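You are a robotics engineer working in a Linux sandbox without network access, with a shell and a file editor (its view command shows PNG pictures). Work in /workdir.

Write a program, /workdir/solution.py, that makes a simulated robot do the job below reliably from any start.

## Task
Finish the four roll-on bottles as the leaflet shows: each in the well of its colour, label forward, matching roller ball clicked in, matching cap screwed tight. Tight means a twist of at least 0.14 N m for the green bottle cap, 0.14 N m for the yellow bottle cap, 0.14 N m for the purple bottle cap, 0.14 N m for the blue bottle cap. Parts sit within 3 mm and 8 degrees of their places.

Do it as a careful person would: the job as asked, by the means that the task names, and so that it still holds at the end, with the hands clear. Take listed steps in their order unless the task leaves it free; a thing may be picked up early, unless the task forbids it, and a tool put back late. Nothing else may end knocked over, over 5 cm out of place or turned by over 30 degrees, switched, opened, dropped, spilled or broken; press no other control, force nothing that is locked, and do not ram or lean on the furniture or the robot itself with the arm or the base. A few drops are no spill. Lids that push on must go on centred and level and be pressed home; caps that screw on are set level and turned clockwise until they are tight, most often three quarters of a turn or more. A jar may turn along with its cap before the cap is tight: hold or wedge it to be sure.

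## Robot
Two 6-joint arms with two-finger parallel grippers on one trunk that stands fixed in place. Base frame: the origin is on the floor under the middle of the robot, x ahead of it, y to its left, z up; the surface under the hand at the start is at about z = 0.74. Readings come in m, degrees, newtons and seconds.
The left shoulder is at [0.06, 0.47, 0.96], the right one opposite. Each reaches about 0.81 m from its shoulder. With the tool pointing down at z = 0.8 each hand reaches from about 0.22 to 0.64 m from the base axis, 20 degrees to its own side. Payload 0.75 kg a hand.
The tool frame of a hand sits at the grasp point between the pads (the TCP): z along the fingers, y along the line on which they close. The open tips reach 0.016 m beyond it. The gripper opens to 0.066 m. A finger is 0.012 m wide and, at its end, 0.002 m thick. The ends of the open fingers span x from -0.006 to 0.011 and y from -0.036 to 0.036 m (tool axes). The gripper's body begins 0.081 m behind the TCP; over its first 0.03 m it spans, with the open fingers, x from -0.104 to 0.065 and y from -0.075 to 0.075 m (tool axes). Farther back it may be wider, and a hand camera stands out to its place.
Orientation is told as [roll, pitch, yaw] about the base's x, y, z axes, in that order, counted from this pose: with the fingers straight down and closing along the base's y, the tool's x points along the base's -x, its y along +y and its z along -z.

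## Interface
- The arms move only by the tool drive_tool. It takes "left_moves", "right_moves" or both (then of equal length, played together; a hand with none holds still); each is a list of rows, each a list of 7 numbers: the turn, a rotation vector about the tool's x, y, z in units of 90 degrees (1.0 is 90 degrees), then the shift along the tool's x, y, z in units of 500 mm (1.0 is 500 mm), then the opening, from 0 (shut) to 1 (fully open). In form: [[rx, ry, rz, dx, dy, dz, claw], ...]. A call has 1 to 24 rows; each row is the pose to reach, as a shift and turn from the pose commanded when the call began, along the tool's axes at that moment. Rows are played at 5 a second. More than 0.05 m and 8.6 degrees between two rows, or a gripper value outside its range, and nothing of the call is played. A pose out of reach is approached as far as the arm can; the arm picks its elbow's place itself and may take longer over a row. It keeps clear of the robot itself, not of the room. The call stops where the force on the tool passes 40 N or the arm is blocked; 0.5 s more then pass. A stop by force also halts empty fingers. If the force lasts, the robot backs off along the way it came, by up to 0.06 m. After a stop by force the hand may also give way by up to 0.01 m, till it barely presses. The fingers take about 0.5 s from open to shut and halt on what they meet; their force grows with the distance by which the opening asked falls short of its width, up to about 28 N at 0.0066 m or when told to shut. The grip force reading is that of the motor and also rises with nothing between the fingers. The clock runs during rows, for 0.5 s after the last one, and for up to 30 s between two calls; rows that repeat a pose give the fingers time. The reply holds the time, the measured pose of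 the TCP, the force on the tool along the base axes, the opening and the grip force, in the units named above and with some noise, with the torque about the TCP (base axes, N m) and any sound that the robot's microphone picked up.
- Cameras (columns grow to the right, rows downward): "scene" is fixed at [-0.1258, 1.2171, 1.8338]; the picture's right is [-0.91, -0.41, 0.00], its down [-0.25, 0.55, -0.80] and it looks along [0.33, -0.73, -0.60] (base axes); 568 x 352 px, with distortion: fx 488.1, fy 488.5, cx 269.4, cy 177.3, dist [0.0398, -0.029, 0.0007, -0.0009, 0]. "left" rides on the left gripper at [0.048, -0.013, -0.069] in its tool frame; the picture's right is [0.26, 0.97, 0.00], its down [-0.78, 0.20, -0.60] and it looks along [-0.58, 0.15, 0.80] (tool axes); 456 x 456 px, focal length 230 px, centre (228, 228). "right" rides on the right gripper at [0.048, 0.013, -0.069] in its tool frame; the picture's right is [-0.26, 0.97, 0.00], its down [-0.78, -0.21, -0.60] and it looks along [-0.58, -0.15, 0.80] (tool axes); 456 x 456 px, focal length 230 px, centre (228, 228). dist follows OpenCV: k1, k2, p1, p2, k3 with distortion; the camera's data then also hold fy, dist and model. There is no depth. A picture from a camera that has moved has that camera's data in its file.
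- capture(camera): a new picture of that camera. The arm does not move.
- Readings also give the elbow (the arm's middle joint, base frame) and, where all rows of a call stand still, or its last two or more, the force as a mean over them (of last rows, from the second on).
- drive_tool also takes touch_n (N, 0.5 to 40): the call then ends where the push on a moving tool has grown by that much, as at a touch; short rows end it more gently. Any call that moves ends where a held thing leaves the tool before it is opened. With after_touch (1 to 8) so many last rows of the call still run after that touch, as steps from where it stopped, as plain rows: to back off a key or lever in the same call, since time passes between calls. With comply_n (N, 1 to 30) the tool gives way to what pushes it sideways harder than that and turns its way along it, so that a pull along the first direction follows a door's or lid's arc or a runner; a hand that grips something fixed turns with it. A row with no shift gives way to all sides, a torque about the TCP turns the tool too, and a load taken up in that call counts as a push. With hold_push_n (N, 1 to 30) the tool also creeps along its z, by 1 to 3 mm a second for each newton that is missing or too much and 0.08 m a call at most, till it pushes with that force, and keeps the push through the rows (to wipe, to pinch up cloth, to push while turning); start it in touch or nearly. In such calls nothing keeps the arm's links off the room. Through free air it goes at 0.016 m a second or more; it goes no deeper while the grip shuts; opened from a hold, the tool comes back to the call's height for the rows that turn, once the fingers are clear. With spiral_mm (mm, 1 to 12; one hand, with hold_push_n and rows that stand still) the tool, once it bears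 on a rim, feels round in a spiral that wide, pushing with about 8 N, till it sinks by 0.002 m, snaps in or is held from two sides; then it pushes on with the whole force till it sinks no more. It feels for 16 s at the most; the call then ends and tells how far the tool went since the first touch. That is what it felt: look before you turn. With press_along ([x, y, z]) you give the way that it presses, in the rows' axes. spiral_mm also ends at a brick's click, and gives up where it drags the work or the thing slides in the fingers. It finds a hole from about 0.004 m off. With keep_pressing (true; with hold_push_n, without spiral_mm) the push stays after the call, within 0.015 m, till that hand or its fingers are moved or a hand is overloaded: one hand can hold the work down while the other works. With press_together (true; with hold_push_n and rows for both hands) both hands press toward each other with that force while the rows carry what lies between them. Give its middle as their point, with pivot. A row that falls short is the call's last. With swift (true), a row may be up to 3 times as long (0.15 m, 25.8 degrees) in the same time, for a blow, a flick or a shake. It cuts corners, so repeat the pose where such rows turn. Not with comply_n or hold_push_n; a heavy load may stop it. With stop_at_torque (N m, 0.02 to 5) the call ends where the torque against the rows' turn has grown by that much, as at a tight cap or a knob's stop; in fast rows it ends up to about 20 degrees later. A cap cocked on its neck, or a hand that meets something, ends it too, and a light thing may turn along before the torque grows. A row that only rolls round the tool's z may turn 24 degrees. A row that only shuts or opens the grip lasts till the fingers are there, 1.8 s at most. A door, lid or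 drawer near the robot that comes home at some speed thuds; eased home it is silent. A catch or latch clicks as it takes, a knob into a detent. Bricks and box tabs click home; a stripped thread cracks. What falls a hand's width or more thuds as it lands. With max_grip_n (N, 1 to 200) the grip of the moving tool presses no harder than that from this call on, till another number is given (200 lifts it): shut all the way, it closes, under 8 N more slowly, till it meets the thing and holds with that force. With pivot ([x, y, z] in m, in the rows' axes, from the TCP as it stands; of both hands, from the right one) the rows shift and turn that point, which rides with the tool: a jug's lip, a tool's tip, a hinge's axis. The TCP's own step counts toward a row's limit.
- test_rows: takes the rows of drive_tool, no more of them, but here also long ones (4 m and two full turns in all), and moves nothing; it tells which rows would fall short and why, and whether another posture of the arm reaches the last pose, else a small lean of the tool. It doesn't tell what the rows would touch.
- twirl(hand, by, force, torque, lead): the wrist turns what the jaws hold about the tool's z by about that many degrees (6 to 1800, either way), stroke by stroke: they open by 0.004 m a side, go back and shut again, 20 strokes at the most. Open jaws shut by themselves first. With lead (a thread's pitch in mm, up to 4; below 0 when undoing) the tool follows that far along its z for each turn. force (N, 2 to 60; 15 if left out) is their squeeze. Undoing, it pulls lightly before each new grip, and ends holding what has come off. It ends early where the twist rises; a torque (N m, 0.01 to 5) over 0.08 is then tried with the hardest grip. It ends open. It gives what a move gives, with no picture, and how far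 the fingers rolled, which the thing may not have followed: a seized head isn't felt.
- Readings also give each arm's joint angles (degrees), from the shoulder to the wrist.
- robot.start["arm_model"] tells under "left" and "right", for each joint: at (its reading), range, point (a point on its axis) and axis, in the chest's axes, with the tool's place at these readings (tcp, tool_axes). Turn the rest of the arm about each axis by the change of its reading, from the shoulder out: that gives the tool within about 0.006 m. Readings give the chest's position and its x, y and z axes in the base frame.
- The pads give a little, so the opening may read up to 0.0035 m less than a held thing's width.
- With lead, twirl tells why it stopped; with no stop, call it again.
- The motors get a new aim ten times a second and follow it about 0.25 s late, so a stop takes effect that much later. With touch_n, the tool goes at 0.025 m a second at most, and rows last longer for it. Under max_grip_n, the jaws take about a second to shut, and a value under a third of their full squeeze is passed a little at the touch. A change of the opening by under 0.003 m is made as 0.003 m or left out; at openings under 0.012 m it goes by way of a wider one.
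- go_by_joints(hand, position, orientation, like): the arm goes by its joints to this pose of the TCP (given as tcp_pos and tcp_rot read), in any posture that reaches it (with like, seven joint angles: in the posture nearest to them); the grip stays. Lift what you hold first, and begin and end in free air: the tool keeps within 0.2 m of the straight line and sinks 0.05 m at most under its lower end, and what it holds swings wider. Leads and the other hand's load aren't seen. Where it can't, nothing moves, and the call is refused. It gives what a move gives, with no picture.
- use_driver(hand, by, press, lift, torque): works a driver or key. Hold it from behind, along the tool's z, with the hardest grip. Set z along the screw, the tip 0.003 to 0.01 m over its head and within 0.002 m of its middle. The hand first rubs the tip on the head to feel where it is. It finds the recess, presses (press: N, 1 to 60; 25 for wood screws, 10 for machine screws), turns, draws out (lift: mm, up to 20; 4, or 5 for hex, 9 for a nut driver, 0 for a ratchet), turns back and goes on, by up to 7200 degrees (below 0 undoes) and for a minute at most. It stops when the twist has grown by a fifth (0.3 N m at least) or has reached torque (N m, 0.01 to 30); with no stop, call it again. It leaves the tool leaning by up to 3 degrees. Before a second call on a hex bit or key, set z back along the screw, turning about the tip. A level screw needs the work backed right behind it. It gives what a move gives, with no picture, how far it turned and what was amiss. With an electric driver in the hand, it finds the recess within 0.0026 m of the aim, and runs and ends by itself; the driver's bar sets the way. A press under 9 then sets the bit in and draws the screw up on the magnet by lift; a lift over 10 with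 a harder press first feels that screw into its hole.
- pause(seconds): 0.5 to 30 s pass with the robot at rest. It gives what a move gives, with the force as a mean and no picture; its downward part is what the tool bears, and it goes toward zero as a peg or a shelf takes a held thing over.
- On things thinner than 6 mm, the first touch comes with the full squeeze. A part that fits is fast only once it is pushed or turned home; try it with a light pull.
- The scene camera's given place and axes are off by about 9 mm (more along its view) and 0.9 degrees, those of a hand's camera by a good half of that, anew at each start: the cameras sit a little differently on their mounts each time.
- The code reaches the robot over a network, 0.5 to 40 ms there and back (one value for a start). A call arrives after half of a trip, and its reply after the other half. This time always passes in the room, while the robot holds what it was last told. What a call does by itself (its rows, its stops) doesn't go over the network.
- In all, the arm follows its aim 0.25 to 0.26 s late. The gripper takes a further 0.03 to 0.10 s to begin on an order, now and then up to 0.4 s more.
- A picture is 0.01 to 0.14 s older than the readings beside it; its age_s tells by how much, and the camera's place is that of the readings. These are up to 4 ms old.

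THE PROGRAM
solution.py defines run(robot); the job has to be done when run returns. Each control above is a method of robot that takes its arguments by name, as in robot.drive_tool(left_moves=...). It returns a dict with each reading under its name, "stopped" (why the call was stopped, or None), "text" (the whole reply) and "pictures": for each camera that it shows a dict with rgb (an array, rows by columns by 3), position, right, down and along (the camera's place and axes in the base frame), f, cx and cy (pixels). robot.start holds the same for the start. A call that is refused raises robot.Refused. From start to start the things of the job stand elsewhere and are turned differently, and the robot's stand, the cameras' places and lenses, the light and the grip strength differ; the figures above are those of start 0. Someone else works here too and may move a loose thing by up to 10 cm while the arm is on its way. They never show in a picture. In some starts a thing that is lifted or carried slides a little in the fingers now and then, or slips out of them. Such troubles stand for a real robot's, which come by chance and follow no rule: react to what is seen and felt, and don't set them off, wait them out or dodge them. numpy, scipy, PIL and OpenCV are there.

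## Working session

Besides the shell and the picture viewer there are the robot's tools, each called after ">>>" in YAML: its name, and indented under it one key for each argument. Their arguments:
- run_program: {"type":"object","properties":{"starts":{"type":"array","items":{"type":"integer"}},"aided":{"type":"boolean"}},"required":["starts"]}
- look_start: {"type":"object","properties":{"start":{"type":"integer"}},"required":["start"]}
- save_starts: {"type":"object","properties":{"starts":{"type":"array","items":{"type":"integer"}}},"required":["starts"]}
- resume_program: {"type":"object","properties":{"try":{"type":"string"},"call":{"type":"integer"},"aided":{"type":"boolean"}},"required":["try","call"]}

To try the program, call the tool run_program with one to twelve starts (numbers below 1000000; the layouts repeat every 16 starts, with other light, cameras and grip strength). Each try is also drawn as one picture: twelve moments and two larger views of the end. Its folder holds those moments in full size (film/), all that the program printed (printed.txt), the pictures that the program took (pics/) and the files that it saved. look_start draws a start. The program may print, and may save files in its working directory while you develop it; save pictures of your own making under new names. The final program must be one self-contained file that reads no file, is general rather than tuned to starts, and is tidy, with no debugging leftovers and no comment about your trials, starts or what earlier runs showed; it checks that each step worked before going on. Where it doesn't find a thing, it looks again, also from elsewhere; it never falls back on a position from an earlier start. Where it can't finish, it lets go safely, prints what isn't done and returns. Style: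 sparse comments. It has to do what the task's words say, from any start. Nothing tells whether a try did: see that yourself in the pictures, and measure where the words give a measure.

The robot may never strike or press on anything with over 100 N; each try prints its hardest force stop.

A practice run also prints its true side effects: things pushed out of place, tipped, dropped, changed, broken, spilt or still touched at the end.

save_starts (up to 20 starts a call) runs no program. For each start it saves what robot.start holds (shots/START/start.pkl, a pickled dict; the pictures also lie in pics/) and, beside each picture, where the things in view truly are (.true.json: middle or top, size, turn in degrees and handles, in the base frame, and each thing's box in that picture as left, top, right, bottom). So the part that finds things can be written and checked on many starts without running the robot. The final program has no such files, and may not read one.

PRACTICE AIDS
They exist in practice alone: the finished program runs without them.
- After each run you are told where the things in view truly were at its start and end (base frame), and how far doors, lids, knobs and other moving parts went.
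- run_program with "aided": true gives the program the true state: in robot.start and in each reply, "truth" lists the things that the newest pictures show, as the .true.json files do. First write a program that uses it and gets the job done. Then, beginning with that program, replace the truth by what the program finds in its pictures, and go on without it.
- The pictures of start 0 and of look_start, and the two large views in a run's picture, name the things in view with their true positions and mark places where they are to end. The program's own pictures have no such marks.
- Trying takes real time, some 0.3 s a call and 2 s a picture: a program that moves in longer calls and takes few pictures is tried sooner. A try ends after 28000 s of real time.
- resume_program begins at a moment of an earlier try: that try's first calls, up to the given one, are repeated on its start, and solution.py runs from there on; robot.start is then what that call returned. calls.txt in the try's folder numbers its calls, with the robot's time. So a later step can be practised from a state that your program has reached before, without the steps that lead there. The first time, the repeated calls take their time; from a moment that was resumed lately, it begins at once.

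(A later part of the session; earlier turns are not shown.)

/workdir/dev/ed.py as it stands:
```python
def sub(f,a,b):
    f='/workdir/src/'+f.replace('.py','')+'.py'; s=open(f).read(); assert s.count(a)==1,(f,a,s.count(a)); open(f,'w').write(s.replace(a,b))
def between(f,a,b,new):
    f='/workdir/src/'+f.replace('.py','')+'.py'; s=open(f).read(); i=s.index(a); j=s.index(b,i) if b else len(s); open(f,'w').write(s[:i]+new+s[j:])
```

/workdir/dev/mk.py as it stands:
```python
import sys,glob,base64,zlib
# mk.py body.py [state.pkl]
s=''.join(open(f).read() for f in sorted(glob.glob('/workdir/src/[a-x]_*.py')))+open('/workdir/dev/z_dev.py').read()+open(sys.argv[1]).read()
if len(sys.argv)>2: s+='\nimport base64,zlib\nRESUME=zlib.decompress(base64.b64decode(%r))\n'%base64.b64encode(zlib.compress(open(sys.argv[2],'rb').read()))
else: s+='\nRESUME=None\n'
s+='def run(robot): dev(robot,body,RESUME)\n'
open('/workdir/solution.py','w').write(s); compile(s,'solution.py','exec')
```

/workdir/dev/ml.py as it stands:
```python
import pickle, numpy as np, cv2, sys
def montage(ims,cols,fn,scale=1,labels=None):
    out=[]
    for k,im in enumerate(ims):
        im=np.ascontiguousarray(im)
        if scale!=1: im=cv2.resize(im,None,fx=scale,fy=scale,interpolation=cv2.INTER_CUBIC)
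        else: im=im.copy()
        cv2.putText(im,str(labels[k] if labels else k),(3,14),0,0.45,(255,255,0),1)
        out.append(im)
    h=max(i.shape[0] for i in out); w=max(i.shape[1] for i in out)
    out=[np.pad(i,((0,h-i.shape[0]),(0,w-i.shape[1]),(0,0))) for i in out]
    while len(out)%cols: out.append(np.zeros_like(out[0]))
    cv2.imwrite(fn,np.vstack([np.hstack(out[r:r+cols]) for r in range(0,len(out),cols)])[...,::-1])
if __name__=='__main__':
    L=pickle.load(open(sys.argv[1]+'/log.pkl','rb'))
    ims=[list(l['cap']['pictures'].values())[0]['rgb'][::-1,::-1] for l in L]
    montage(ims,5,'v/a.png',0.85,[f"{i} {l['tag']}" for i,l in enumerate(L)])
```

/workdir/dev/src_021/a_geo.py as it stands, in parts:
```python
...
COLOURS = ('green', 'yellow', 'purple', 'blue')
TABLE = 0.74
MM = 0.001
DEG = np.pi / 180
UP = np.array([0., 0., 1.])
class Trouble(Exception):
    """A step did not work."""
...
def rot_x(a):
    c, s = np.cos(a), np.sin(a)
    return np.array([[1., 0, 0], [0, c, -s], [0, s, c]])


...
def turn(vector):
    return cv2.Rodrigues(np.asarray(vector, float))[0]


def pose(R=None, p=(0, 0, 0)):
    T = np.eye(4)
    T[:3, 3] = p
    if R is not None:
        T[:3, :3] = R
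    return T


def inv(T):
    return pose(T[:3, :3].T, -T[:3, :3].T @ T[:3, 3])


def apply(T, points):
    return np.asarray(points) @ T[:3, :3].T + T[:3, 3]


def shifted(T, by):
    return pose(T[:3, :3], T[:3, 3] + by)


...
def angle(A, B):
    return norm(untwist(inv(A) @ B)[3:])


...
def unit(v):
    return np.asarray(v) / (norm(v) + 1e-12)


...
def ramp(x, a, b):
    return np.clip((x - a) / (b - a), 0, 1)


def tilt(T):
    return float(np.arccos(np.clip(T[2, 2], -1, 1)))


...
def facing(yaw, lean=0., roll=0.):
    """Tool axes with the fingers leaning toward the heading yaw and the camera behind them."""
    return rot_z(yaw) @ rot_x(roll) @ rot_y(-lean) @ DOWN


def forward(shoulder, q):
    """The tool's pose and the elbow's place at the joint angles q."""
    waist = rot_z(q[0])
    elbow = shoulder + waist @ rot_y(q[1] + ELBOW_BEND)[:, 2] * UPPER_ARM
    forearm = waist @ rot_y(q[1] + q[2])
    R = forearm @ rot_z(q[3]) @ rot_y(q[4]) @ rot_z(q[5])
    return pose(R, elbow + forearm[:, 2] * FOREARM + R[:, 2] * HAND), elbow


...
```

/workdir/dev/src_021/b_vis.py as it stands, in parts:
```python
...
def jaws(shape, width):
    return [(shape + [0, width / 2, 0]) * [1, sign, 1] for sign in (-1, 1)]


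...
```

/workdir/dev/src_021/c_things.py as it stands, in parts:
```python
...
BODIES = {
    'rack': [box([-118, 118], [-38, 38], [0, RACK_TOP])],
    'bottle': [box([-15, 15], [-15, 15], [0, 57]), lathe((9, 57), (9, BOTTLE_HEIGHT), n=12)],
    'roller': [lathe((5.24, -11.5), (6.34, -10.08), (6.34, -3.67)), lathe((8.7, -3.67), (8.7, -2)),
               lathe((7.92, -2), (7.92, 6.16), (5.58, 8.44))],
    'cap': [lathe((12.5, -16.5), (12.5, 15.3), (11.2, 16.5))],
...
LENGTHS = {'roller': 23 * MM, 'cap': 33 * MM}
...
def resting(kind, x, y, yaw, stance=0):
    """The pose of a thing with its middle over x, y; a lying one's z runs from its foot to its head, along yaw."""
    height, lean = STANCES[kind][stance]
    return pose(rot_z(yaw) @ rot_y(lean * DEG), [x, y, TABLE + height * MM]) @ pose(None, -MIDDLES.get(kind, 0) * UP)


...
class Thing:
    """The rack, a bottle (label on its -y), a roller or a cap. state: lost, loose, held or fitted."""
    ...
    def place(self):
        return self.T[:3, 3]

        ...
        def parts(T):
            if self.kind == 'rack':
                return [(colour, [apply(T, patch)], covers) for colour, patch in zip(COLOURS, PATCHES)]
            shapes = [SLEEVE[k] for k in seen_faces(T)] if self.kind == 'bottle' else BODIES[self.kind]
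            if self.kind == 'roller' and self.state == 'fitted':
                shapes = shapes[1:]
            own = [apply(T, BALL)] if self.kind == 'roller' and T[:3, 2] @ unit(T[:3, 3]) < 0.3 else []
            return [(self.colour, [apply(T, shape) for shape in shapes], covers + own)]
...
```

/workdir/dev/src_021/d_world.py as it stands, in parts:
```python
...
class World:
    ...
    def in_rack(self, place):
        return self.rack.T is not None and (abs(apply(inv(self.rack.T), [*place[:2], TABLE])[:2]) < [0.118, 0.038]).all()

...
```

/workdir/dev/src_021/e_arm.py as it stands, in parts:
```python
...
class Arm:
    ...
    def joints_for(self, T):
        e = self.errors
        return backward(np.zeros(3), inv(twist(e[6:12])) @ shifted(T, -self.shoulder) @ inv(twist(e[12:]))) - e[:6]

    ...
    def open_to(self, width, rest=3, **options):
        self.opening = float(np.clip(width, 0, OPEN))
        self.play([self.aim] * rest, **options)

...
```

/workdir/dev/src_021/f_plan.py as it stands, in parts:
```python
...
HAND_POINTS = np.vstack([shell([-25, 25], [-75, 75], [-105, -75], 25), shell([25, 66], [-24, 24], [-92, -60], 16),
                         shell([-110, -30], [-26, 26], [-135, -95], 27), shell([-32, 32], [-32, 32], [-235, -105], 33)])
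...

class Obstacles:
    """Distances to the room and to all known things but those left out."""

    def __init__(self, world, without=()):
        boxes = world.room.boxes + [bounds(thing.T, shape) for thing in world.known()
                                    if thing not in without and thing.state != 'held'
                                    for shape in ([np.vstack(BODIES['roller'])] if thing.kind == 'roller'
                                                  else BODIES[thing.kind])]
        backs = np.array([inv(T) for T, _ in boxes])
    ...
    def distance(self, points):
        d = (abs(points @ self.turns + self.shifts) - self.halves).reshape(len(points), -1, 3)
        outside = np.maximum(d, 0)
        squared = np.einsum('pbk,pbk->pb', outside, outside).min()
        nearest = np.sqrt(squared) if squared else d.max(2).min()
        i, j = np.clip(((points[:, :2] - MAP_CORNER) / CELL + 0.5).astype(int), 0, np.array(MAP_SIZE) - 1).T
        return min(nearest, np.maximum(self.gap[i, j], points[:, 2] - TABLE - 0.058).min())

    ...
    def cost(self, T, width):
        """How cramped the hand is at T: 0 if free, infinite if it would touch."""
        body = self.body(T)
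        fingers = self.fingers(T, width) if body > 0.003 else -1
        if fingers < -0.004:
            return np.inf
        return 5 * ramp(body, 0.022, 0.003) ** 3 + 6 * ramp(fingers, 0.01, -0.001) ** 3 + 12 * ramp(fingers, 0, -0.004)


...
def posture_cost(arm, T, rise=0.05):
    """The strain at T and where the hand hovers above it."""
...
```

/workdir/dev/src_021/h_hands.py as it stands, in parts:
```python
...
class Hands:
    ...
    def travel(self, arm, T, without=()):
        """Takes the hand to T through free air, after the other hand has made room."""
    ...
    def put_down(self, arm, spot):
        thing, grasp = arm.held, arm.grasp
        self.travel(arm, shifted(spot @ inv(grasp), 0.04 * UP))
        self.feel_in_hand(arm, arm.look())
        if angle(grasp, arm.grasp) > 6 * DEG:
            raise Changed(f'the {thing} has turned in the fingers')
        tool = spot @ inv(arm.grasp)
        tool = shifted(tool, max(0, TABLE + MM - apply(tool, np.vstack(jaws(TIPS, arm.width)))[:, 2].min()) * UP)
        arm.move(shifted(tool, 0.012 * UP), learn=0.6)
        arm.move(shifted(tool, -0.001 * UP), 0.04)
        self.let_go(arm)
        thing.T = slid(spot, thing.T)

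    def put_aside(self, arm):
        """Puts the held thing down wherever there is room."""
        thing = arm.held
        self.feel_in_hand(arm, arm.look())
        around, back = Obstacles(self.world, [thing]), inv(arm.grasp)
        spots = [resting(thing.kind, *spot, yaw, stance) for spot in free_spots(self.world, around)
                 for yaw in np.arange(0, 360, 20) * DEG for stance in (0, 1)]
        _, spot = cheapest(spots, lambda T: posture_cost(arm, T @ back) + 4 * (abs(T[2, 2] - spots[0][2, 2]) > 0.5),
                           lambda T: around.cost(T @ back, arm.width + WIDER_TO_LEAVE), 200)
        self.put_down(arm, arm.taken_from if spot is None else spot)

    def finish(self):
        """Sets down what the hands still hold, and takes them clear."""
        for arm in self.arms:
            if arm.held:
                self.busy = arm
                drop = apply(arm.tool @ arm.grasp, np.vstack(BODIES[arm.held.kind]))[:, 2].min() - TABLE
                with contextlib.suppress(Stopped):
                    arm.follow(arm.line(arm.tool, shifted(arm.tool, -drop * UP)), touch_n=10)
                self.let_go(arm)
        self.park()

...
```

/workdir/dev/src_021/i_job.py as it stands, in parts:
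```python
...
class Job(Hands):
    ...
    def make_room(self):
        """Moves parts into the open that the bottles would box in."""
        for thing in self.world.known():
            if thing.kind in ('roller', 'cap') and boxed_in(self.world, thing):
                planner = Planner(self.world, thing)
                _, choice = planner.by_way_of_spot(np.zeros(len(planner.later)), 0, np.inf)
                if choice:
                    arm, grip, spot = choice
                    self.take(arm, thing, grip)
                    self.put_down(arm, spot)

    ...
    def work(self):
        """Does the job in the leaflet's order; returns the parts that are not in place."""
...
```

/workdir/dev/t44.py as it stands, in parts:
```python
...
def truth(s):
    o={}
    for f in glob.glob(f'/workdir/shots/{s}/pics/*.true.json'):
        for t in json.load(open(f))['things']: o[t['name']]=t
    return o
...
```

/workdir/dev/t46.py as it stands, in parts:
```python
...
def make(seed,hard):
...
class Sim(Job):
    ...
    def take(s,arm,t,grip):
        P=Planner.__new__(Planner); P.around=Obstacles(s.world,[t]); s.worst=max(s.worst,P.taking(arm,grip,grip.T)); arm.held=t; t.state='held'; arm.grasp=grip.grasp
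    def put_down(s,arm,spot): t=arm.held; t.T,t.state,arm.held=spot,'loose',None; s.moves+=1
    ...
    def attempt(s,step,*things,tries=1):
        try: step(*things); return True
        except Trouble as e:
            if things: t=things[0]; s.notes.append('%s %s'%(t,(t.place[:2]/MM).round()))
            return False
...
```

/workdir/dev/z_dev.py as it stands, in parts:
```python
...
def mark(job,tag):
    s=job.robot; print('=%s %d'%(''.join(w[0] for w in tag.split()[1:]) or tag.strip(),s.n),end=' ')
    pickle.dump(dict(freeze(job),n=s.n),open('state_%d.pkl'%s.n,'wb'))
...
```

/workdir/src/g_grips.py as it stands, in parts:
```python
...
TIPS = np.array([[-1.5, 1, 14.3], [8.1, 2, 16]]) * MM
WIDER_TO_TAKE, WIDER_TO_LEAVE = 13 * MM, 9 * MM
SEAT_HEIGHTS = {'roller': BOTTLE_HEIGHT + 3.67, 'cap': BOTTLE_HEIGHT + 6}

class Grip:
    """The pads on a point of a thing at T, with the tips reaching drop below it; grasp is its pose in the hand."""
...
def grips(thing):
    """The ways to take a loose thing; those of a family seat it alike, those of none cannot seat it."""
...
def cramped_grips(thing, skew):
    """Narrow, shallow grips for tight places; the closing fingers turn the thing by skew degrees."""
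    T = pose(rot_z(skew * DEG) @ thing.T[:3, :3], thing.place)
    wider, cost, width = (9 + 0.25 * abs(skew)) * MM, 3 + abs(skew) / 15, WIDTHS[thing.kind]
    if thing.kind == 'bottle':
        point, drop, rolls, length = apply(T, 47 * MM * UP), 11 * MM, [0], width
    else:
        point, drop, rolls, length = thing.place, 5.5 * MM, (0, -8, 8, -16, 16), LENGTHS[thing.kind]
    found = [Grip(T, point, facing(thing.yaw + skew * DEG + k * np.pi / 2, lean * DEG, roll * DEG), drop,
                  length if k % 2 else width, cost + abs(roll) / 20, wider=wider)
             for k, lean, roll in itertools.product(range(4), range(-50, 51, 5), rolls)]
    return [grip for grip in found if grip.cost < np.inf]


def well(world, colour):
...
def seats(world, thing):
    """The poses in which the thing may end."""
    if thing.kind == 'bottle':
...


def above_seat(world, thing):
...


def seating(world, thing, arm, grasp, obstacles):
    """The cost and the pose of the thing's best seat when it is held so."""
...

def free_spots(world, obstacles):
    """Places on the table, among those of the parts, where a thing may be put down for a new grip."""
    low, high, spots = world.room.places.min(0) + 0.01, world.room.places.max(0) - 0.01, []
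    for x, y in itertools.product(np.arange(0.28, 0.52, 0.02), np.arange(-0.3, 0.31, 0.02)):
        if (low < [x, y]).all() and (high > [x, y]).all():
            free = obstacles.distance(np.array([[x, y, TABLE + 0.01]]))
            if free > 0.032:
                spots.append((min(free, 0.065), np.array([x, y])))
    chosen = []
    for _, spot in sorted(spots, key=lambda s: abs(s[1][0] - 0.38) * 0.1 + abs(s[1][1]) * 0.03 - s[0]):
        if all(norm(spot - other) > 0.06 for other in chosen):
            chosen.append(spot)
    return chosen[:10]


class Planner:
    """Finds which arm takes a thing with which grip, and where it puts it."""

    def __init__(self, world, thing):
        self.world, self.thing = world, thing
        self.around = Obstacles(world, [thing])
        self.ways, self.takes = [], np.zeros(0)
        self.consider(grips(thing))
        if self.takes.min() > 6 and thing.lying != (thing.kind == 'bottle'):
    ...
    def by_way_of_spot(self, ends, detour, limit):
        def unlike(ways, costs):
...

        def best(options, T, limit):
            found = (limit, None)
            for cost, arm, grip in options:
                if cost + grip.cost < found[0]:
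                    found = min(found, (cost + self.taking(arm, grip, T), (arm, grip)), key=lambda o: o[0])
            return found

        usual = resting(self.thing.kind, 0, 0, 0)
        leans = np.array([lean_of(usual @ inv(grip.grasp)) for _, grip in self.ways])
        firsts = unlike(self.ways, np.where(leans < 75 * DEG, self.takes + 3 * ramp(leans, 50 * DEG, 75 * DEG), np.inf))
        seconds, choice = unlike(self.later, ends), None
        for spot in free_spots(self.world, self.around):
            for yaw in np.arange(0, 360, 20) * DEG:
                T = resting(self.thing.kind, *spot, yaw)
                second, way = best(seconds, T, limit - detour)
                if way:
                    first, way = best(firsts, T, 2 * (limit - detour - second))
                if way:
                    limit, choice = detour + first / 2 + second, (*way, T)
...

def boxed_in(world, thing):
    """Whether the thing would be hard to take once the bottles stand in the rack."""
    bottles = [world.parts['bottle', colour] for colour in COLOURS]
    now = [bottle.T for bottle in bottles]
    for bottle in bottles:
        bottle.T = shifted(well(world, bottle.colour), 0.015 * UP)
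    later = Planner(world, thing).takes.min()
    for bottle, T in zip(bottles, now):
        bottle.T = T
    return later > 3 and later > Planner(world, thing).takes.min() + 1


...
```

```bash
cd /workdir && python3 - <<'E'
exec(open('dev/ed.py').read())
sub('a_geo','''def forward(shoulder, q):''','''def lean_of(tool):
    return np.pi - tilt(tool)


def forward(shoulder, q):''')
E
cat > dev/t61.py <<'E'
# dropped things in synthetic layouts: t61.py seed0 n
exec(open('/workdir/dev/t46.py').read().split("if __name__=='__main__':\n    a,n")[0])
import collections
res=collections.defaultdict(list)
for seed in range(int(sys.argv[1]),int(sys.argv[1])+int(sys.argv[2])):
    for kind,mode in (('bottle',1),('roller',0),('roller',1),('cap',0),('cap',1),('cap',2)):
        W=make(seed,0); rng=np.random.default_rng(seed+99); col=COLOURS[rng.integers(4)]; J=Sim(W); J.notes=[]
        for k in ('bottle','roller','cap'):
            for c in COLOURS:
                if (k,c)==(kind,col): break
                t=W.parts[k,c]; t.T,t.state=seats(W,t)[0],'fitted'
            else: continue
            break
        t=W.parts[kind,col]; O=Obstacles(W,[t]); p0=t.place[:2].copy()
        while True:
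            s=rng.random(); p=p0*s+(1-s)*seats(W,t)[0][:2,3]+rng.normal(0,.04,2)
            t.T=resting(kind,*p,rng.uniform(0,7),min(mode,1))
            if mode==2: t.T=t.T@pose(rot_x(np.pi))
            if p[0]>.24 and p[0]<.66 and O.distance(apply(t.T,np.vstack(BODIES[kind]+[np.linspace(*np.vstack(BODIES[kind])[[0,-1]],5)])))>.002 and not W.in_rack(p): break
        d=O.distance(apply(t.T,np.vstack(BODIES[kind]))); ok=J.attempt(J.fit_,t); res[kind,mode].append((ok,J.moves))
        if not ok: print(seed,kind,mode,(p/MM).round(),'gap %.0f'%(d/MM),'yaw %.0f'%(t.yaw/DEG),'moves',J.moves,flush=True)
for k,v in res.items(): print(k,np.mean(v,0).round(2))
E
(timeout 550 python3 dev/t61.py 0 16 > /tmp/a.txt &  timeout 550 python3 dev/t61.py 16 16 > /tmp/b.txt; wait); cat /tmp/a.txt /tmp/b.txt
```

```text
0 cap 2 [442. -92.] gap 16 yaw -113 moves 0
1 bottle 1 [573. 185.] gap 44 yaw 31 moves 0
1 cap 2 [448. 114.] gap 39 yaw 31 moves 0
2 bottle 1 [394. -95.] gap 31 yaw 30 moves 0
2 cap 2 [501. 104.] gap 12 yaw 118 moves 0
3 bottle 1 [618. 173.] gap 9 yaw -47 moves 0
3 cap 2 [432. 207.] gap 3 yaw -85 moves 0
4 bottle 1 [320. -20.] gap 54 yaw 176 moves 0
4 cap 2 [427. 428.] gap 137 yaw 102 moves 0
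5 cap 2 [450. -66.] gap 23 yaw 150 moves 0
6 cap 2 [425. 236.] gap 144 yaw 159 moves 0
7 bottle 1 [267. 166.] gap 30 yaw 168 moves 0
7 cap 1 [512.   8.] gap 5 yaw -105 moves 0
7 cap 2 [512.   8.] gap 5 yaw -105 moves 0
8 cap 2 [441. 158.] gap 61 yaw -163 moves 0
9 bottle 1 [593.  43.] gap 40 yaw 89 moves 0
9 cap 2 [586. 104.] gap 50 yaw 96 moves 0
10 cap 2 [ 336. -133.] gap 134 yaw -120 moves 0
11 cap 2 [484. -83.] gap 10 yaw 96 moves 0
12 cap 2 [402.  67.] gap 28 yaw 122 moves 0
13 cap 2 [280. 337.] gap 77 yaw 31 moves 0
14 bottle 1 [309.  -2.] gap 30 yaw -176 moves 0
14 cap 2 [385. 164.] gap 11 yaw 115 moves 0
15 bottle 1 [ 552. -186.] gap 51 yaw -2 moves 0
15 cap 2 [381. 176.] gap 20 yaw -2 moves 0
('bottle', 1) [0.5 0.5]
('roller', 0) [1.   0.56]
('roller', 1) [1. 0.]
('cap', 0) [1.   0.31]
('cap', 1) [0.94 0.  ]
('cap', 2) [0. 0.]
16 cap 2 [342.  34.] gap 79 yaw 0 moves 0
17 cap 2 [ 590. -300.] gap 48 yaw -156 moves 0
18 cap 2 [373. 184.] gap 15 yaw -154 moves 0
19 roller 1 [ 310. -225.] gap 86 yaw -147 moves 0
19 cap 2 [642. 253.] gap 20 yaw -147 moves 0
20 cap 2 [349. -47.] gap 42 yaw -57 moves 0
21 cap 2 [496. 317.] gap 99 yaw 33 moves 0
22 cap 2 [472. -88.] gap 79 yaw -122 moves 0
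23 cap 2 [ 394. -155.] gap 13 yaw 4 moves 0
24 cap 2 [379. -13.] gap 72 yaw -31 moves 0
25 cap 2 [281. 127.] gap 67 yaw 178 moves 0
26 cap 2 [404. -66.] gap 31 yaw 40 moves 0
27 cap 2 [479. -96.] gap 23 yaw 49 moves 0
28 cap 1 [588. -83.] gap 36 yaw 107 moves 0
28 cap 2 [588. -83.] gap 36 yaw 107 moves 0
29 bottle 1 [342.  44.] gap 35 yaw 32 moves 0
29 cap 2 [526. -28.] gap 22 yaw -155 moves 0
30 cap 2 [460. 117.] gap 34 yaw 8 moves 0
31 cap 2 [450. 164.] gap 73 yaw -73 moves 0
('bottle', 1) [0.94 0.94]
('roller', 0) [1.  0.5]
('roller', 1) [0.94 0.  ]
('cap', 0) [1.  0.5]
('cap', 1) [0.94 0.  ]
('cap', 2) [0. 0.]
```

```bash
cd /workdir && cat > dev/t62.py <<'E'
exec(open('/workdir/dev/t46.py').read().split("if __name__=='__main__':\n    a,n")[0])
W=make(10,0)
for k in ('bottle','roller'):
    for c in COLOURS: t=W.parts[k,c]; t.T,t.state=seats(W,t)[0],'fitted'
t=W.parts['cap','green']; t.T=resting('cap',.336,-.133,0,1)@pose(rot_x(np.pi))
P=Planner(W,t); usual=resting('cap',0,0,0)
for (a,g),c in list(zip(P.ways,P.takes))[len(P.ways)//2:][:12]:
    print(a.side,round(lean_of(g.T@inv(g.grasp))/DEG),round(lean_of(usual@inv(g.grasp))/DEG),'%.1f %.1f'%(g.cost,c),(apply(usual@inv(g.grasp),g.tips)[:,2].min()-TABLE)/MM)
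W=make(4,0); t=W.parts['bottle','green']; t.T=resting('bottle',.32,-.02,176*DEG,1)
P=Planner(W,t); usual=resting('bottle',0,0,0)
for (a,g),c in list(zip(P.ways,P.takes)):
    tool=g.T@inv(g.grasp)
    if abs(tool[2,1])<.01 and lean_of(usual@inv(g.grasp))<76*DEG: print(a.side,round(lean_of(tool)/DEG),round(lean_of(usual@inv(g.grasp))/DEG),'%.1f %.1f'%(g.cost,c),'post %.1f'%posture_cost(a,tool),'obs %.1f'%P.around.cost(tool,g.opening),(a.joints_for(tool)/DEG).round())
E
python3 dev/t62.py
```

```text
right 50 140 1.2 inf 16.225025112476033
right 40 130 0.4 1.1 14.177563878600251
right 30 120 0.0 0.5 12.499999999999956
right 20 110 0.0 0.3 10.9869321322541
right 10 100 0.0 0.2 9.516262216042403
right 0 90 0.0 0.2 8.000000000000007
right 10 80 0.0 0.7 6.9327803673575605
right 20 70 0.0 2.6 6.211959615340157
right 30 60 0.0 5.6 5.728976446696898
right 40 50 0.4 9.8 5.344392777523965
right 50 40 1.2 inf 4.839923683951697
right 50 140 1.2 inf 16.225025112476033
left 50 40 1.2 inf post 0.0 obs inf [-79.  53.  83.  68.  54.  57.]
left 45 45 0.8 inf post 0.0 obs inf [-78.  51.  83.  62.  52.  63.]
left 40 50 0.4 inf post 0.0 obs inf [-77.  50.  82.  55.  50.  70.]
left 35 55 0.0 inf post 0.0 obs inf [-75.  49.  81.  48.  49.  77.]
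left 30 60 0.0 inf post 0.0 obs inf [-74.  49.  79.  40.  48.  84.]
left 25 65 0.0 inf post 0.0 obs inf [-72.  49.  78.  33.  49.  91.]
left 20 70 0.0 inf post 0.0 obs inf [-70.  49.  76.  25.  50.  99.]
left 15 75 0.0 inf post 0.0 obs inf [-69.  50.  73.  18.  53. 105.]
left 15 75 0.0 0.0 post 0.0 obs 0.0 [-68.  50.  71.  18.  54. -74.]
left 20 70 0.0 0.1 post 0.0 obs 0.1 [-70.  49.  74.  25.  52. -80.]
left 25 65 0.0 0.5 post 0.0 obs 0.5 [-72.  49.  76.  32.  50. -87.]
left 30 60 0.0 1.7 post 0.0 obs 1.7 [-73.  49.  78.  40.  49. -94.]
left 35 55 0.0 3.1 post 0.0 obs 3.1 [ -75.   49.   80.   47.   50. -102.]
left 40 50 0.4 5.3 post 0.0 obs 4.9 [ -76.   50.   81.   54.   51. -109.]
left 45 45 0.8 inf post 0.0 obs inf [ -78.   51.   82.   61.   52. -115.]
left 50 40 1.2 inf post 0.0 obs inf [ -79.   52.   82.   67.   55. -121.]
right 50 40 1.2 inf post 0.0 obs inf [ 80.  51.  87. -66.  57. -53.]
right 45 45 0.8 inf post 0.0 obs inf [ 78.  49.  87. -61.  54. -58.]
right 40 50 0.4 inf post 0.0 obs inf [ 77.  48.  87. -55.  51. -64.]
right 35 55 0.0 inf post 0.0 obs inf [ 75.  46.  87. -49.  49. -70.]
right 30 60 0.0 inf post 0.0 obs inf [ 73.  46.  86. -42.  48. -76.]
right 25 65 0.0 inf post 0.0 obs inf [ 72.  45.  85. -35.  47. -84.]
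right 20 70 0.0 inf post 0.0 obs inf [ 70.  45.  84. -27.  48. -91.]
right 15 75 0.0 inf post 0.0 obs inf [ 68.  45.  82. -20.  49. -98.]
right 15 75 0.0 0.0 post 0.0 obs 0.0 [ 68.  45.  82. -20.  49.  82.]
right 20 70 0.0 0.1 post 0.0 obs 0.1 [ 70.  45.  83. -27.  48.  89.]
right 25 65 0.0 0.5 post 0.0 obs 0.5 [ 71.  45.  85. -35.  48.  96.]
right 30 60 0.0 1.7 post 0.0 obs 1.7 [ 73.  45.  86. -42.  48. 103.]
right 35 55 0.0 3.1 post 0.0 obs 3.1 [ 75.  46.  87. -49.  50. 110.]
right 40 50 0.4 5.3 post 0.0 obs 4.9 [ 77.  47.  87. -55.  52. 116.]
right 45 45 0.8 inf post 0.0 obs inf [ 78.  49.  87. -61.  54. 122.]
right 50 40 1.2 inf post 0.0 obs inf [ 80.  50.  87. -66.  57. 127.]
```

```bash
cd /workdir && python3 - <<'E'
exec(open('dev/ed.py').read())
between('g_grips','''        usual = resting(self.thing.kind, 0, 0, 0)
''','''        seconds, choice''','''        usual = resting(self.thing.kind, 0, 0, 0)
        lows = [cramp(apply(usual @ inv(grip.grasp), HAND_POINTS)[:, 2].min() - TABLE) for _, grip in self.ways]
        firsts = unlike(self.ways, self.takes + lows)
''')
sub('f_plan','''        return 5 * ramp(body, 0.022, 0.003) ** 3 + 6''','''        return cramp(body) + 6''')
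sub('f_plan','''class Obstacles:''','''def cramp(gap):
    """The cost of so small a gap between the hand's body and anything else."""
    return 5 * ramp(gap, 0.022, 0.003) ** 3 if gap > 0.003 else np.inf


class Obstacles:''')
E
sed -i "s/for kind,mode in (('bottle',1),.*/for kind,mode in eval(sys.argv[3]):/" dev/t61.py
(timeout 550 python3 dev/t61.py 0 40 "[('bottle',1)]" > /tmp/a.txt &  timeout 550 python3 dev/t61.py 40 40 "[('bottle',1)]" > /tmp/b.txt; wait); cat /tmp/a.txt /tmp/b.txt
```

```text
3 bottle 1 [618. 173.] gap 9 yaw -47 moves 0
7 bottle 1 [267. 166.] gap 30 yaw 168 moves 0
14 bottle 1 [309.  -2.] gap 30 yaw -176 moves 0
15 bottle 1 [ 552. -186.] gap 51 yaw -2 moves 0
29 bottle 1 [342.  44.] gap 35 yaw 32 moves 0
38 bottle 1 [413. -17.] gap 2 yaw -173 moves 0
('bottle', 1) [0.85 0.85]
42 bottle 1 [ 301. -167.] gap 69 yaw -144 moves 0
43 bottle 1 [243. 114.] gap 12 yaw 140 moves 0
49 bottle 1 [548. 153.] gap 29 yaw -114 moves 0
58 bottle 1 [274. 254.] gap 28 yaw 133 moves 0
59 bottle 1 [619. 132.] gap 41 yaw -129 moves 0
64 bottle 1 [586. 232.] gap 9 yaw -156 moves 0
68 bottle 1 [559. -70.] gap 45 yaw -41 moves 0
69 bottle 1 [572.  79.] gap 8 yaw 41 moves 0
78 bottle 1 [465. 116.] gap 6 yaw 43 moves 0
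('bottle', 1) [0.78 0.78]
```

```bash
cd /workdir && python3 - <<'E'
exec(open('dev/ed.py').read())
between('g_grips','class Planner:','def boxed_in','''def release(kind, T, grasp):
    """The tool's pose that leaves a thing to rest at T; it is let go at a slant if the hand cannot lie so low."""
    axis = unit(np.cross(UP, (T @ inv(grasp))[:3, 2]))
    for slant in np.linspace(0, SLANTS[kind], 5):
        leaning = pose(turn(axis * slant) @ T[:3, :3], T[:3, 3])
        tool = shifted(leaning, -clearance(leaning, np.vstack(BODIES[kind])) * UP) @ inv(grasp)
        if clearance(tool, HAND_POINTS) > 0.01:
            break
    return tool


class Planner:
    """Finds which arm takes a thing with which grip, and where it puts it."""

    def __init__(self, world, thing):
        self.world, self.thing = world, thing
        self.around = Obstacles(world, [thing])
        self.ways, self.takes = [], np.zeros(0)
        self.consider(grips(thing))
        if self.takes.min() > 6 and (thing.lying or thing.kind == 'bottle'):
            self.consider([grip for skew in (0, -9, 9, -18, 18) for grip in cramped_grips(thing, skew)])

    def consider(self, options):
        ways = list(itertools.product(self.world.arms, options))
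        self.ways += ways
        self.takes = np.append(self.takes, [self.reaching(arm, grip, grip.T @ inv(grip.grasp)) for arm, grip in ways])

    def reaching(self, arm, grip, tool):
        cost = grip.cost + posture_cost(arm, tool) if clearance(tool, grip.tips) > 0 else np.inf
        return cost + self.around.cost(tool, grip.opening) if cost < np.inf else cost

    def seatings(self, ways):
        costs, above = {}, above_seat(self.world, self.thing)
        for arm, grip in ways:
            if grip.family and (arm, grip.family) not in costs:
                costs[arm, grip.family] = seating(self.world, self.thing, arm, grip.grasp, above)[0]
        costs = np.array([costs.get((arm, grip.family), np.inf) for arm, grip in ways])
        return np.where(costs > 5, np.inf, costs)

    def layings(self, ways, stance=0):
        """What it costs to set the thing down in that stance when it is held so."""
        T = resting(self.thing.kind, 0, 0, 0, stance)
        costs = {grip: cramp(clearance(release(self.thing.kind, T, grip.grasp), HAND_POINTS)) for _, grip in ways}
        return np.array([costs[grip] + 0.02 * lean_of(T @ inv(grip.grasp)) for _, grip in ways])

    def choose(self, detour):
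        """(arm, grip, spot): the spot is None if the grip takes the thing to its seat; detour is a spot's cost."""
        costs = self.takes + self.seatings(self.ways)
        cost, choice = costs.min(), (*self.ways[int(np.argmin(costs))], None)
        if cost > detour:
            cost, choice = self.by_way_of_spot(0, self.seatings, detour, cost) or (cost, choice)
        if cost > detour + 5 and self.thing.kind == 'bottle' and self.thing.lying:
            cost, choice = self.by_way_of_spot(1, self.layings, detour + 5, cost) or (cost, choice)
        if cost == np.inf:
            raise Trouble(f'no way to reach the {self.thing}')
        return choice

    def by_way_of_spot(self, stance, rate, detour, limit):
        """The cost and the choice that lays the thing down for the best next grip, as rate tells; None beyond limit."""
        kind, found = self.thing.kind, None
        model = resting(kind, 0, 0, 0, stance)

        def unlike(ways, costs):
            kept = []
            for k in np.argsort(costs + [0.01 * grip.cost for _, grip in ways]):
                arm, grip = ways[k]
                if costs[k] < np.inf and all(arm is not a or angle(grip.grasp, g.grasp) > 24 * DEG for _, a, g in kept):
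                    kept.append((costs[k], arm, grip))
            return kept[:10]

        def best(options, T, limit):
            way = None
            for cost, arm, grip, tool in options:
                cost += self.reaching(arm, grip, T @ tool) if cost + grip.cost < limit else np.inf
                if cost < limit:
                    limit, way = cost, (arm, grip)
            return limit, way

        later = list(itertools.product(self.world.arms, grips(Thing(kind, T=model))))
        firsts = [(cost, arm, grip, inv(model) @ release(kind, model, grip.grasp))
                  for cost, arm, grip in unlike(self.ways, self.takes + self.layings(self.ways, stance))]
        seconds = [(cost, arm, grip, inv(grip.grasp)) for cost, arm, grip in unlike(later, rate(later))]
        for spot, yaw in itertools.product(free_spots(self.world, self.around, kind, stance), np.arange(0, 360, 20) * DEG):
            T = resting(kind, *spot, yaw, stance)
            second, way = best(seconds, T, limit - detour)
            if way:
                first, way = best(firsts, T, 2 * (limit - detour - second))
            if way:
                limit = detour + first / 2 + second
                found = limit, (*way, T)
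        return found


''')
sub('g_grips','''def free_spots(world, obstacles):''','''def free_spots(world, obstacles, kind, stance):''')
sub('g_grips','''            if free > 0.032:''','''            if free > 0.032 + 0.022 * stance * (kind == 'bottle'):''')
sub('g_grips','''SEAT_HEIGHTS =''','''SLANTS = {'bottle': 6 * DEG, 'roller': 20 * DEG, 'cap': 24 * DEG}
SEAT_HEIGHTS =''')
sub('g_grips','''    if thing.kind == 'bottle':
        point, drop, rolls, length = apply(T, 47 * MM * UP), 11 * MM, [0], width
    else:
        point, drop, rolls, length = thing.place, 5.5 * MM, (0, -8, 8, -16, 16), LENGTHS[thing.kind]
    found = [Grip(T, point, facing(thing.yaw + skew * DEG + k * np.pi / 2, lean * DEG, roll * DEG), drop,
                  length if k % 2 else width, cost + abs(roll) / 20, wider=wider)
             for k, lean, roll in itertools.product(range(4), range(-50, 51, 5), rolls)]
''','''    if thing.kind == 'bottle':
        point = apply(T, (30 if thing.lying else 47) * MM * UP)
        drop, rolls = (2 * MM, (0, -8, 8)) if thing.lying else (11 * MM, [0])
        widths = [width, None if thing.lying else width]
    else:
        point, drop, rolls, widths = thing.place, 5.5 * MM, (0, -8, 8, -16, 16), [width, LENGTHS[thing.kind]]
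    found = [Grip(T, point, facing(thing.yaw + skew * DEG + k * np.pi / 2, lean * DEG, roll * DEG), drop,
                  widths[k % 2], cost + abs(roll) / 20, wider=wider)
             for k, lean, roll in itertools.product(range(4), range(-50, 51, 5), rolls) if widths[k % 2]]
''')
sub('f_plan','''def cramp(gap):''','''def clearance(T, points):
    return apply(T, points)[:, 2].min() - TABLE


def cramp(gap):''')
sub('i_job','''                planner = Planner(self.world, thing)
                _, choice = planner.by_way_of_spot(np.zeros(len(planner.later)), 0, np.inf)
                if choice:
                    arm, grip, spot = choice
''','''                found = Planner(self.world, thing).by_way_of_spot(0, lambda ways: np.zeros(len(ways)), 0, np.inf)
                if found:
                    _, (arm, grip, spot) = found
''')
sub('h_hands','''        tool = spot @ inv(arm.grasp)
        tool = shifted(tool, max(0, TABLE + MM - apply(tool, np.vstack(jaws(TIPS, arm.width)))[:, 2].min()) * UP)
''','''        tool = release(thing.kind, spot, arm.grasp)
        tool = shifted(tool, max(0, MM - clearance(tool, np.vstack(jaws(TIPS, arm.width)))) * UP)
''')
sub('h_hands','''        self.travel(arm, shifted(spot @ inv(grasp), 0.04 * UP))
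''','''        self.travel(arm, shifted(release(thing.kind, spot, grasp), 0.04 * UP))
''')
sub('h_hands','''        spots = [resting(thing.kind, *spot, yaw, stance) for spot in free_spots(self.world, around)
                 for yaw in np.arange(0, 360, 20) * DEG for stance in (0, 1)]
''','''        spots = [resting(thing.kind, *spot, yaw, stance) for stance in (0, 1)
                 for spot in free_spots(self.world, around, thing.kind, stance) for yaw in np.arange(0, 360, 20) * DEG]
''')
sub('h_hands','''drop = apply(arm.tool @ arm.grasp, np.vstack(BODIES[arm.held.kind]))[:, 2].min() - TABLE''','''drop = clearance(arm.tool @ arm.grasp, np.vstack(BODIES[arm.held.kind]))''')
E
sed -i 's/P.taking(arm,grip,grip.T)/P.reaching(arm,grip,grip.T@inv(grip.grasp))/' dev/t46.py
python3 - <<'E'
exec(open('/workdir/dev/off.py').read())
for k in ('bottle','roller','cap'):
    for s in (0,1): print(k,s,clearance(resting(k,0,0,0,s),np.vstack(BODIES[k]))/MM)
T=resting('bottle',0,0,0); g=inv(pose(facing(0,70*DEG),T[:3,3]+.044*UP))@T
print(lean_of(release('bottle',T,g))/DEG)
E
(timeout 550 python3 dev/t61.py 0 40 "[('bottle',1)]" > /tmp/a.txt &  timeout 550 python3 dev/t61.py 40 40 "[('bottle',1)]" > /tmp/b.txt; wait); cat /tmp/a.txt /tmp/b.txt
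```

```text
bottle 0 0.0
bottle 1 0.0
roller 0 0.1074176120972048
roller 1 0.0
cap 0 0.0
cap 1 0.0
64.00000000000638
('bottle', 1) [1.   1.12]
('bottle', 1) [1.   1.15]
```

```bash
cd /workdir && (timeout 570 python3 dev/t61.py 0 40 "[('cap',1),('cap',2),('roller',1)]" > /tmp/a.txt &  timeout 570 python3 dev/t46.py 0 24 1 > /tmp/b.txt; wait); cat /tmp/a.txt /tmp/b.txt
```

```text
2 cap 2 [501. 104.] gap 12 yaw 118 moves 0
7 cap 1 [512.   8.] gap 5 yaw -105 moves 0
7 cap 2 [512.   8.] gap 5 yaw -105 moves 0
19 cap 2 [642. 253.] gap 20 yaw -147 moves 0
28 cap 1 [588. -83.] gap 36 yaw 107 moves 0
28 cap 2 [588. -83.] gap 36 yaw 107 moves 0
35 roller 1 [590. 189.] gap 2 yaw 121 moves 0
36 roller 1 [553. -11.] gap 65 yaw 44 moves 0
37 roller 1 [548.  54.] gap 7 yaw -25 moves 0
('cap', 1) [0.95 0.05]
('cap', 2) [0.9 0.9]
('roller', 1) [0.92 0.02]
bad 0 of 24 moves 4.5 worst [ 3.3  5.3 11.8 12.5] 9s each
```

```bash
cd /workdir && sed -e 's/if not ok: print(.*/if not ok: P=Planner(W,t); k=np.argsort(P.takes)[:4]; print(seed,kind,mode,(p\/MM).round(),W.rack.place.round(2),P.takes[k].round(1),[(P.ways[i][0].side,P.ways[i][1].family) for i in k],P.seatings(P.ways)[k],P.layings(P.ways)[k].round(1))/' -e 's/for seed in range(.*/for seed in eval(sys.argv[1]):/' dev/t61.py > dev/t63.py; python3 dev/t63.py "[19,28,35,36,37]" 0 "[('cap',1),('cap',2),('roller',1)]"
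```

```text
19 cap 2 [642. 253.] [0.54 0.17 0.74] [inf inf inf inf] [('left', None), ('left', None), ('left', None), ('left', None)] [inf inf inf inf] [inf inf inf inf]
28 cap 1 [588. -83.] [ 0.49 -0.02  0.74] [inf inf inf inf] [('left', (0, -50)), ('left', (0, -40)), ('left', (0, -30)), ('left', (0, -20))] [0.   0.   0.   0.26] [inf inf inf inf]
28 cap 2 [588. -83.] [ 0.49 -0.02  0.74] [inf inf inf inf] [('left', None), ('left', None), ('left', None), ('left', None)] [inf inf inf inf] [inf inf inf inf]
35 roller 1 [590. 189.] [0.54 0.17 0.74] [18.6  inf  inf  inf] [('left', (0, 0)), ('right', (0, 10)), ('right', (0, 20)), ('right', (0, 30))] [inf inf inf inf] [inf inf inf 3.1]
36 roller 1 [553. -11.] [0.44 0.04 0.74] [inf inf inf inf] [('left', (0, -50)), ('left', (0, -40)), ('left', (0, -30)), ('left', (0, -20))] [0. 0. 0. 0.] [inf inf inf inf]
37 roller 1 [548.  54.] [0.49 0.09 0.74] [inf inf inf inf] [('left', (0, -50)), ('left', (0, -40)), ('left', (0, -30)), ('left', (0, -20))] [0.   0.   0.03 0.53] [inf inf inf inf]
('cap', 1) [0.8 0. ]
('cap', 2) [0.6 0.6]
('roller', 1) [0.4 0.2]
```

```bash
cd /workdir && cat > dev/b10.py <<'E'

def body(job):
    rng=np.random.default_rng(int(job.robot.start['left_tcp_pos'][0]*1e4)+SEED); done=set()
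    def drop(arm,tag):
        t=arm.held; done.add(str(t)); p=(arm.tool@arm.grasp)
        print('\nDROP',t,tag,'#%d'%job.robot.n,'at',(p[:2,3]/MM).round(),'h %.0f'%(clearance(p,np.vstack(BODIES[t.kind]))/MM),end=' ')
        arm.open_to(arm.width+8*MM,2); arm.open_to(0,3)
    for arm in job.arms:
        def wrap_(f,arm=arm):
            def follow(path,*a,**k):
                t=arm.held; fn=[x.name for x in traceback.extract_stack()]
                if t and str(t) not in done and t.kind in KINDS:
                    if 'take' in fn and rng.random()<P_LIFT: f(path[:max(1,int(len(path)*rng.uniform(.6,1.01)))],*a,**k); drop(arm,'lift')
                    elif 'travel' in fn and len(path)>8 and rng.random()<P_WAY: f(path[:int(len(path)*rng.uniform(.1,1))],*a,**k); drop(arm,'way')
                return f(path,*a,**k)
            return follow
        arm.follow=wrap_(arm.follow)
    for name in ('find_all','set_on','click_in','screw_on','make_room'):
        def wrap_(f,name=name):
            def g(*a):
                r=f(*a)
                if not(name=='set_on' and a[0].kind=='cap'): mark(job,name+' '+' '.join(map(str,a)))
                return r
            return g
        setattr(job,name,wrap_(getattr(job,name)))
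    f0=job.find
    def find(t,*a):
        n=job.robot.n
        try: f0(t,*a)
        finally:
            x=job.robot.truth.get({'bottle':'%s roll-on bottle','roller':'%s roller ball insert','cap':'%s bottle cap'}.get(t.kind,'%s')%t.colour)
            print('<find %s %d..%d %s %s tilt %.0f true %s>'%(t,n,job.robot.n,t.state,(t.middle/MM).round() if t.T is not None else '',tilt(t.T)/DEG if t.T is not None else -1,x and ((np.array(x['centre'])/MM).round(),round(x['tilt']))),end=' ')
    job.find=find
    print('undone',[str(t) for t in job.work()])
SEED,P_LIFT,P_WAY,KINDS=0,.2,.3,('bottle','roller','cap')
E
python3 dev/mk.py dev/b10.py; cp -r src dev/src_022
```

```text
(no output)
```

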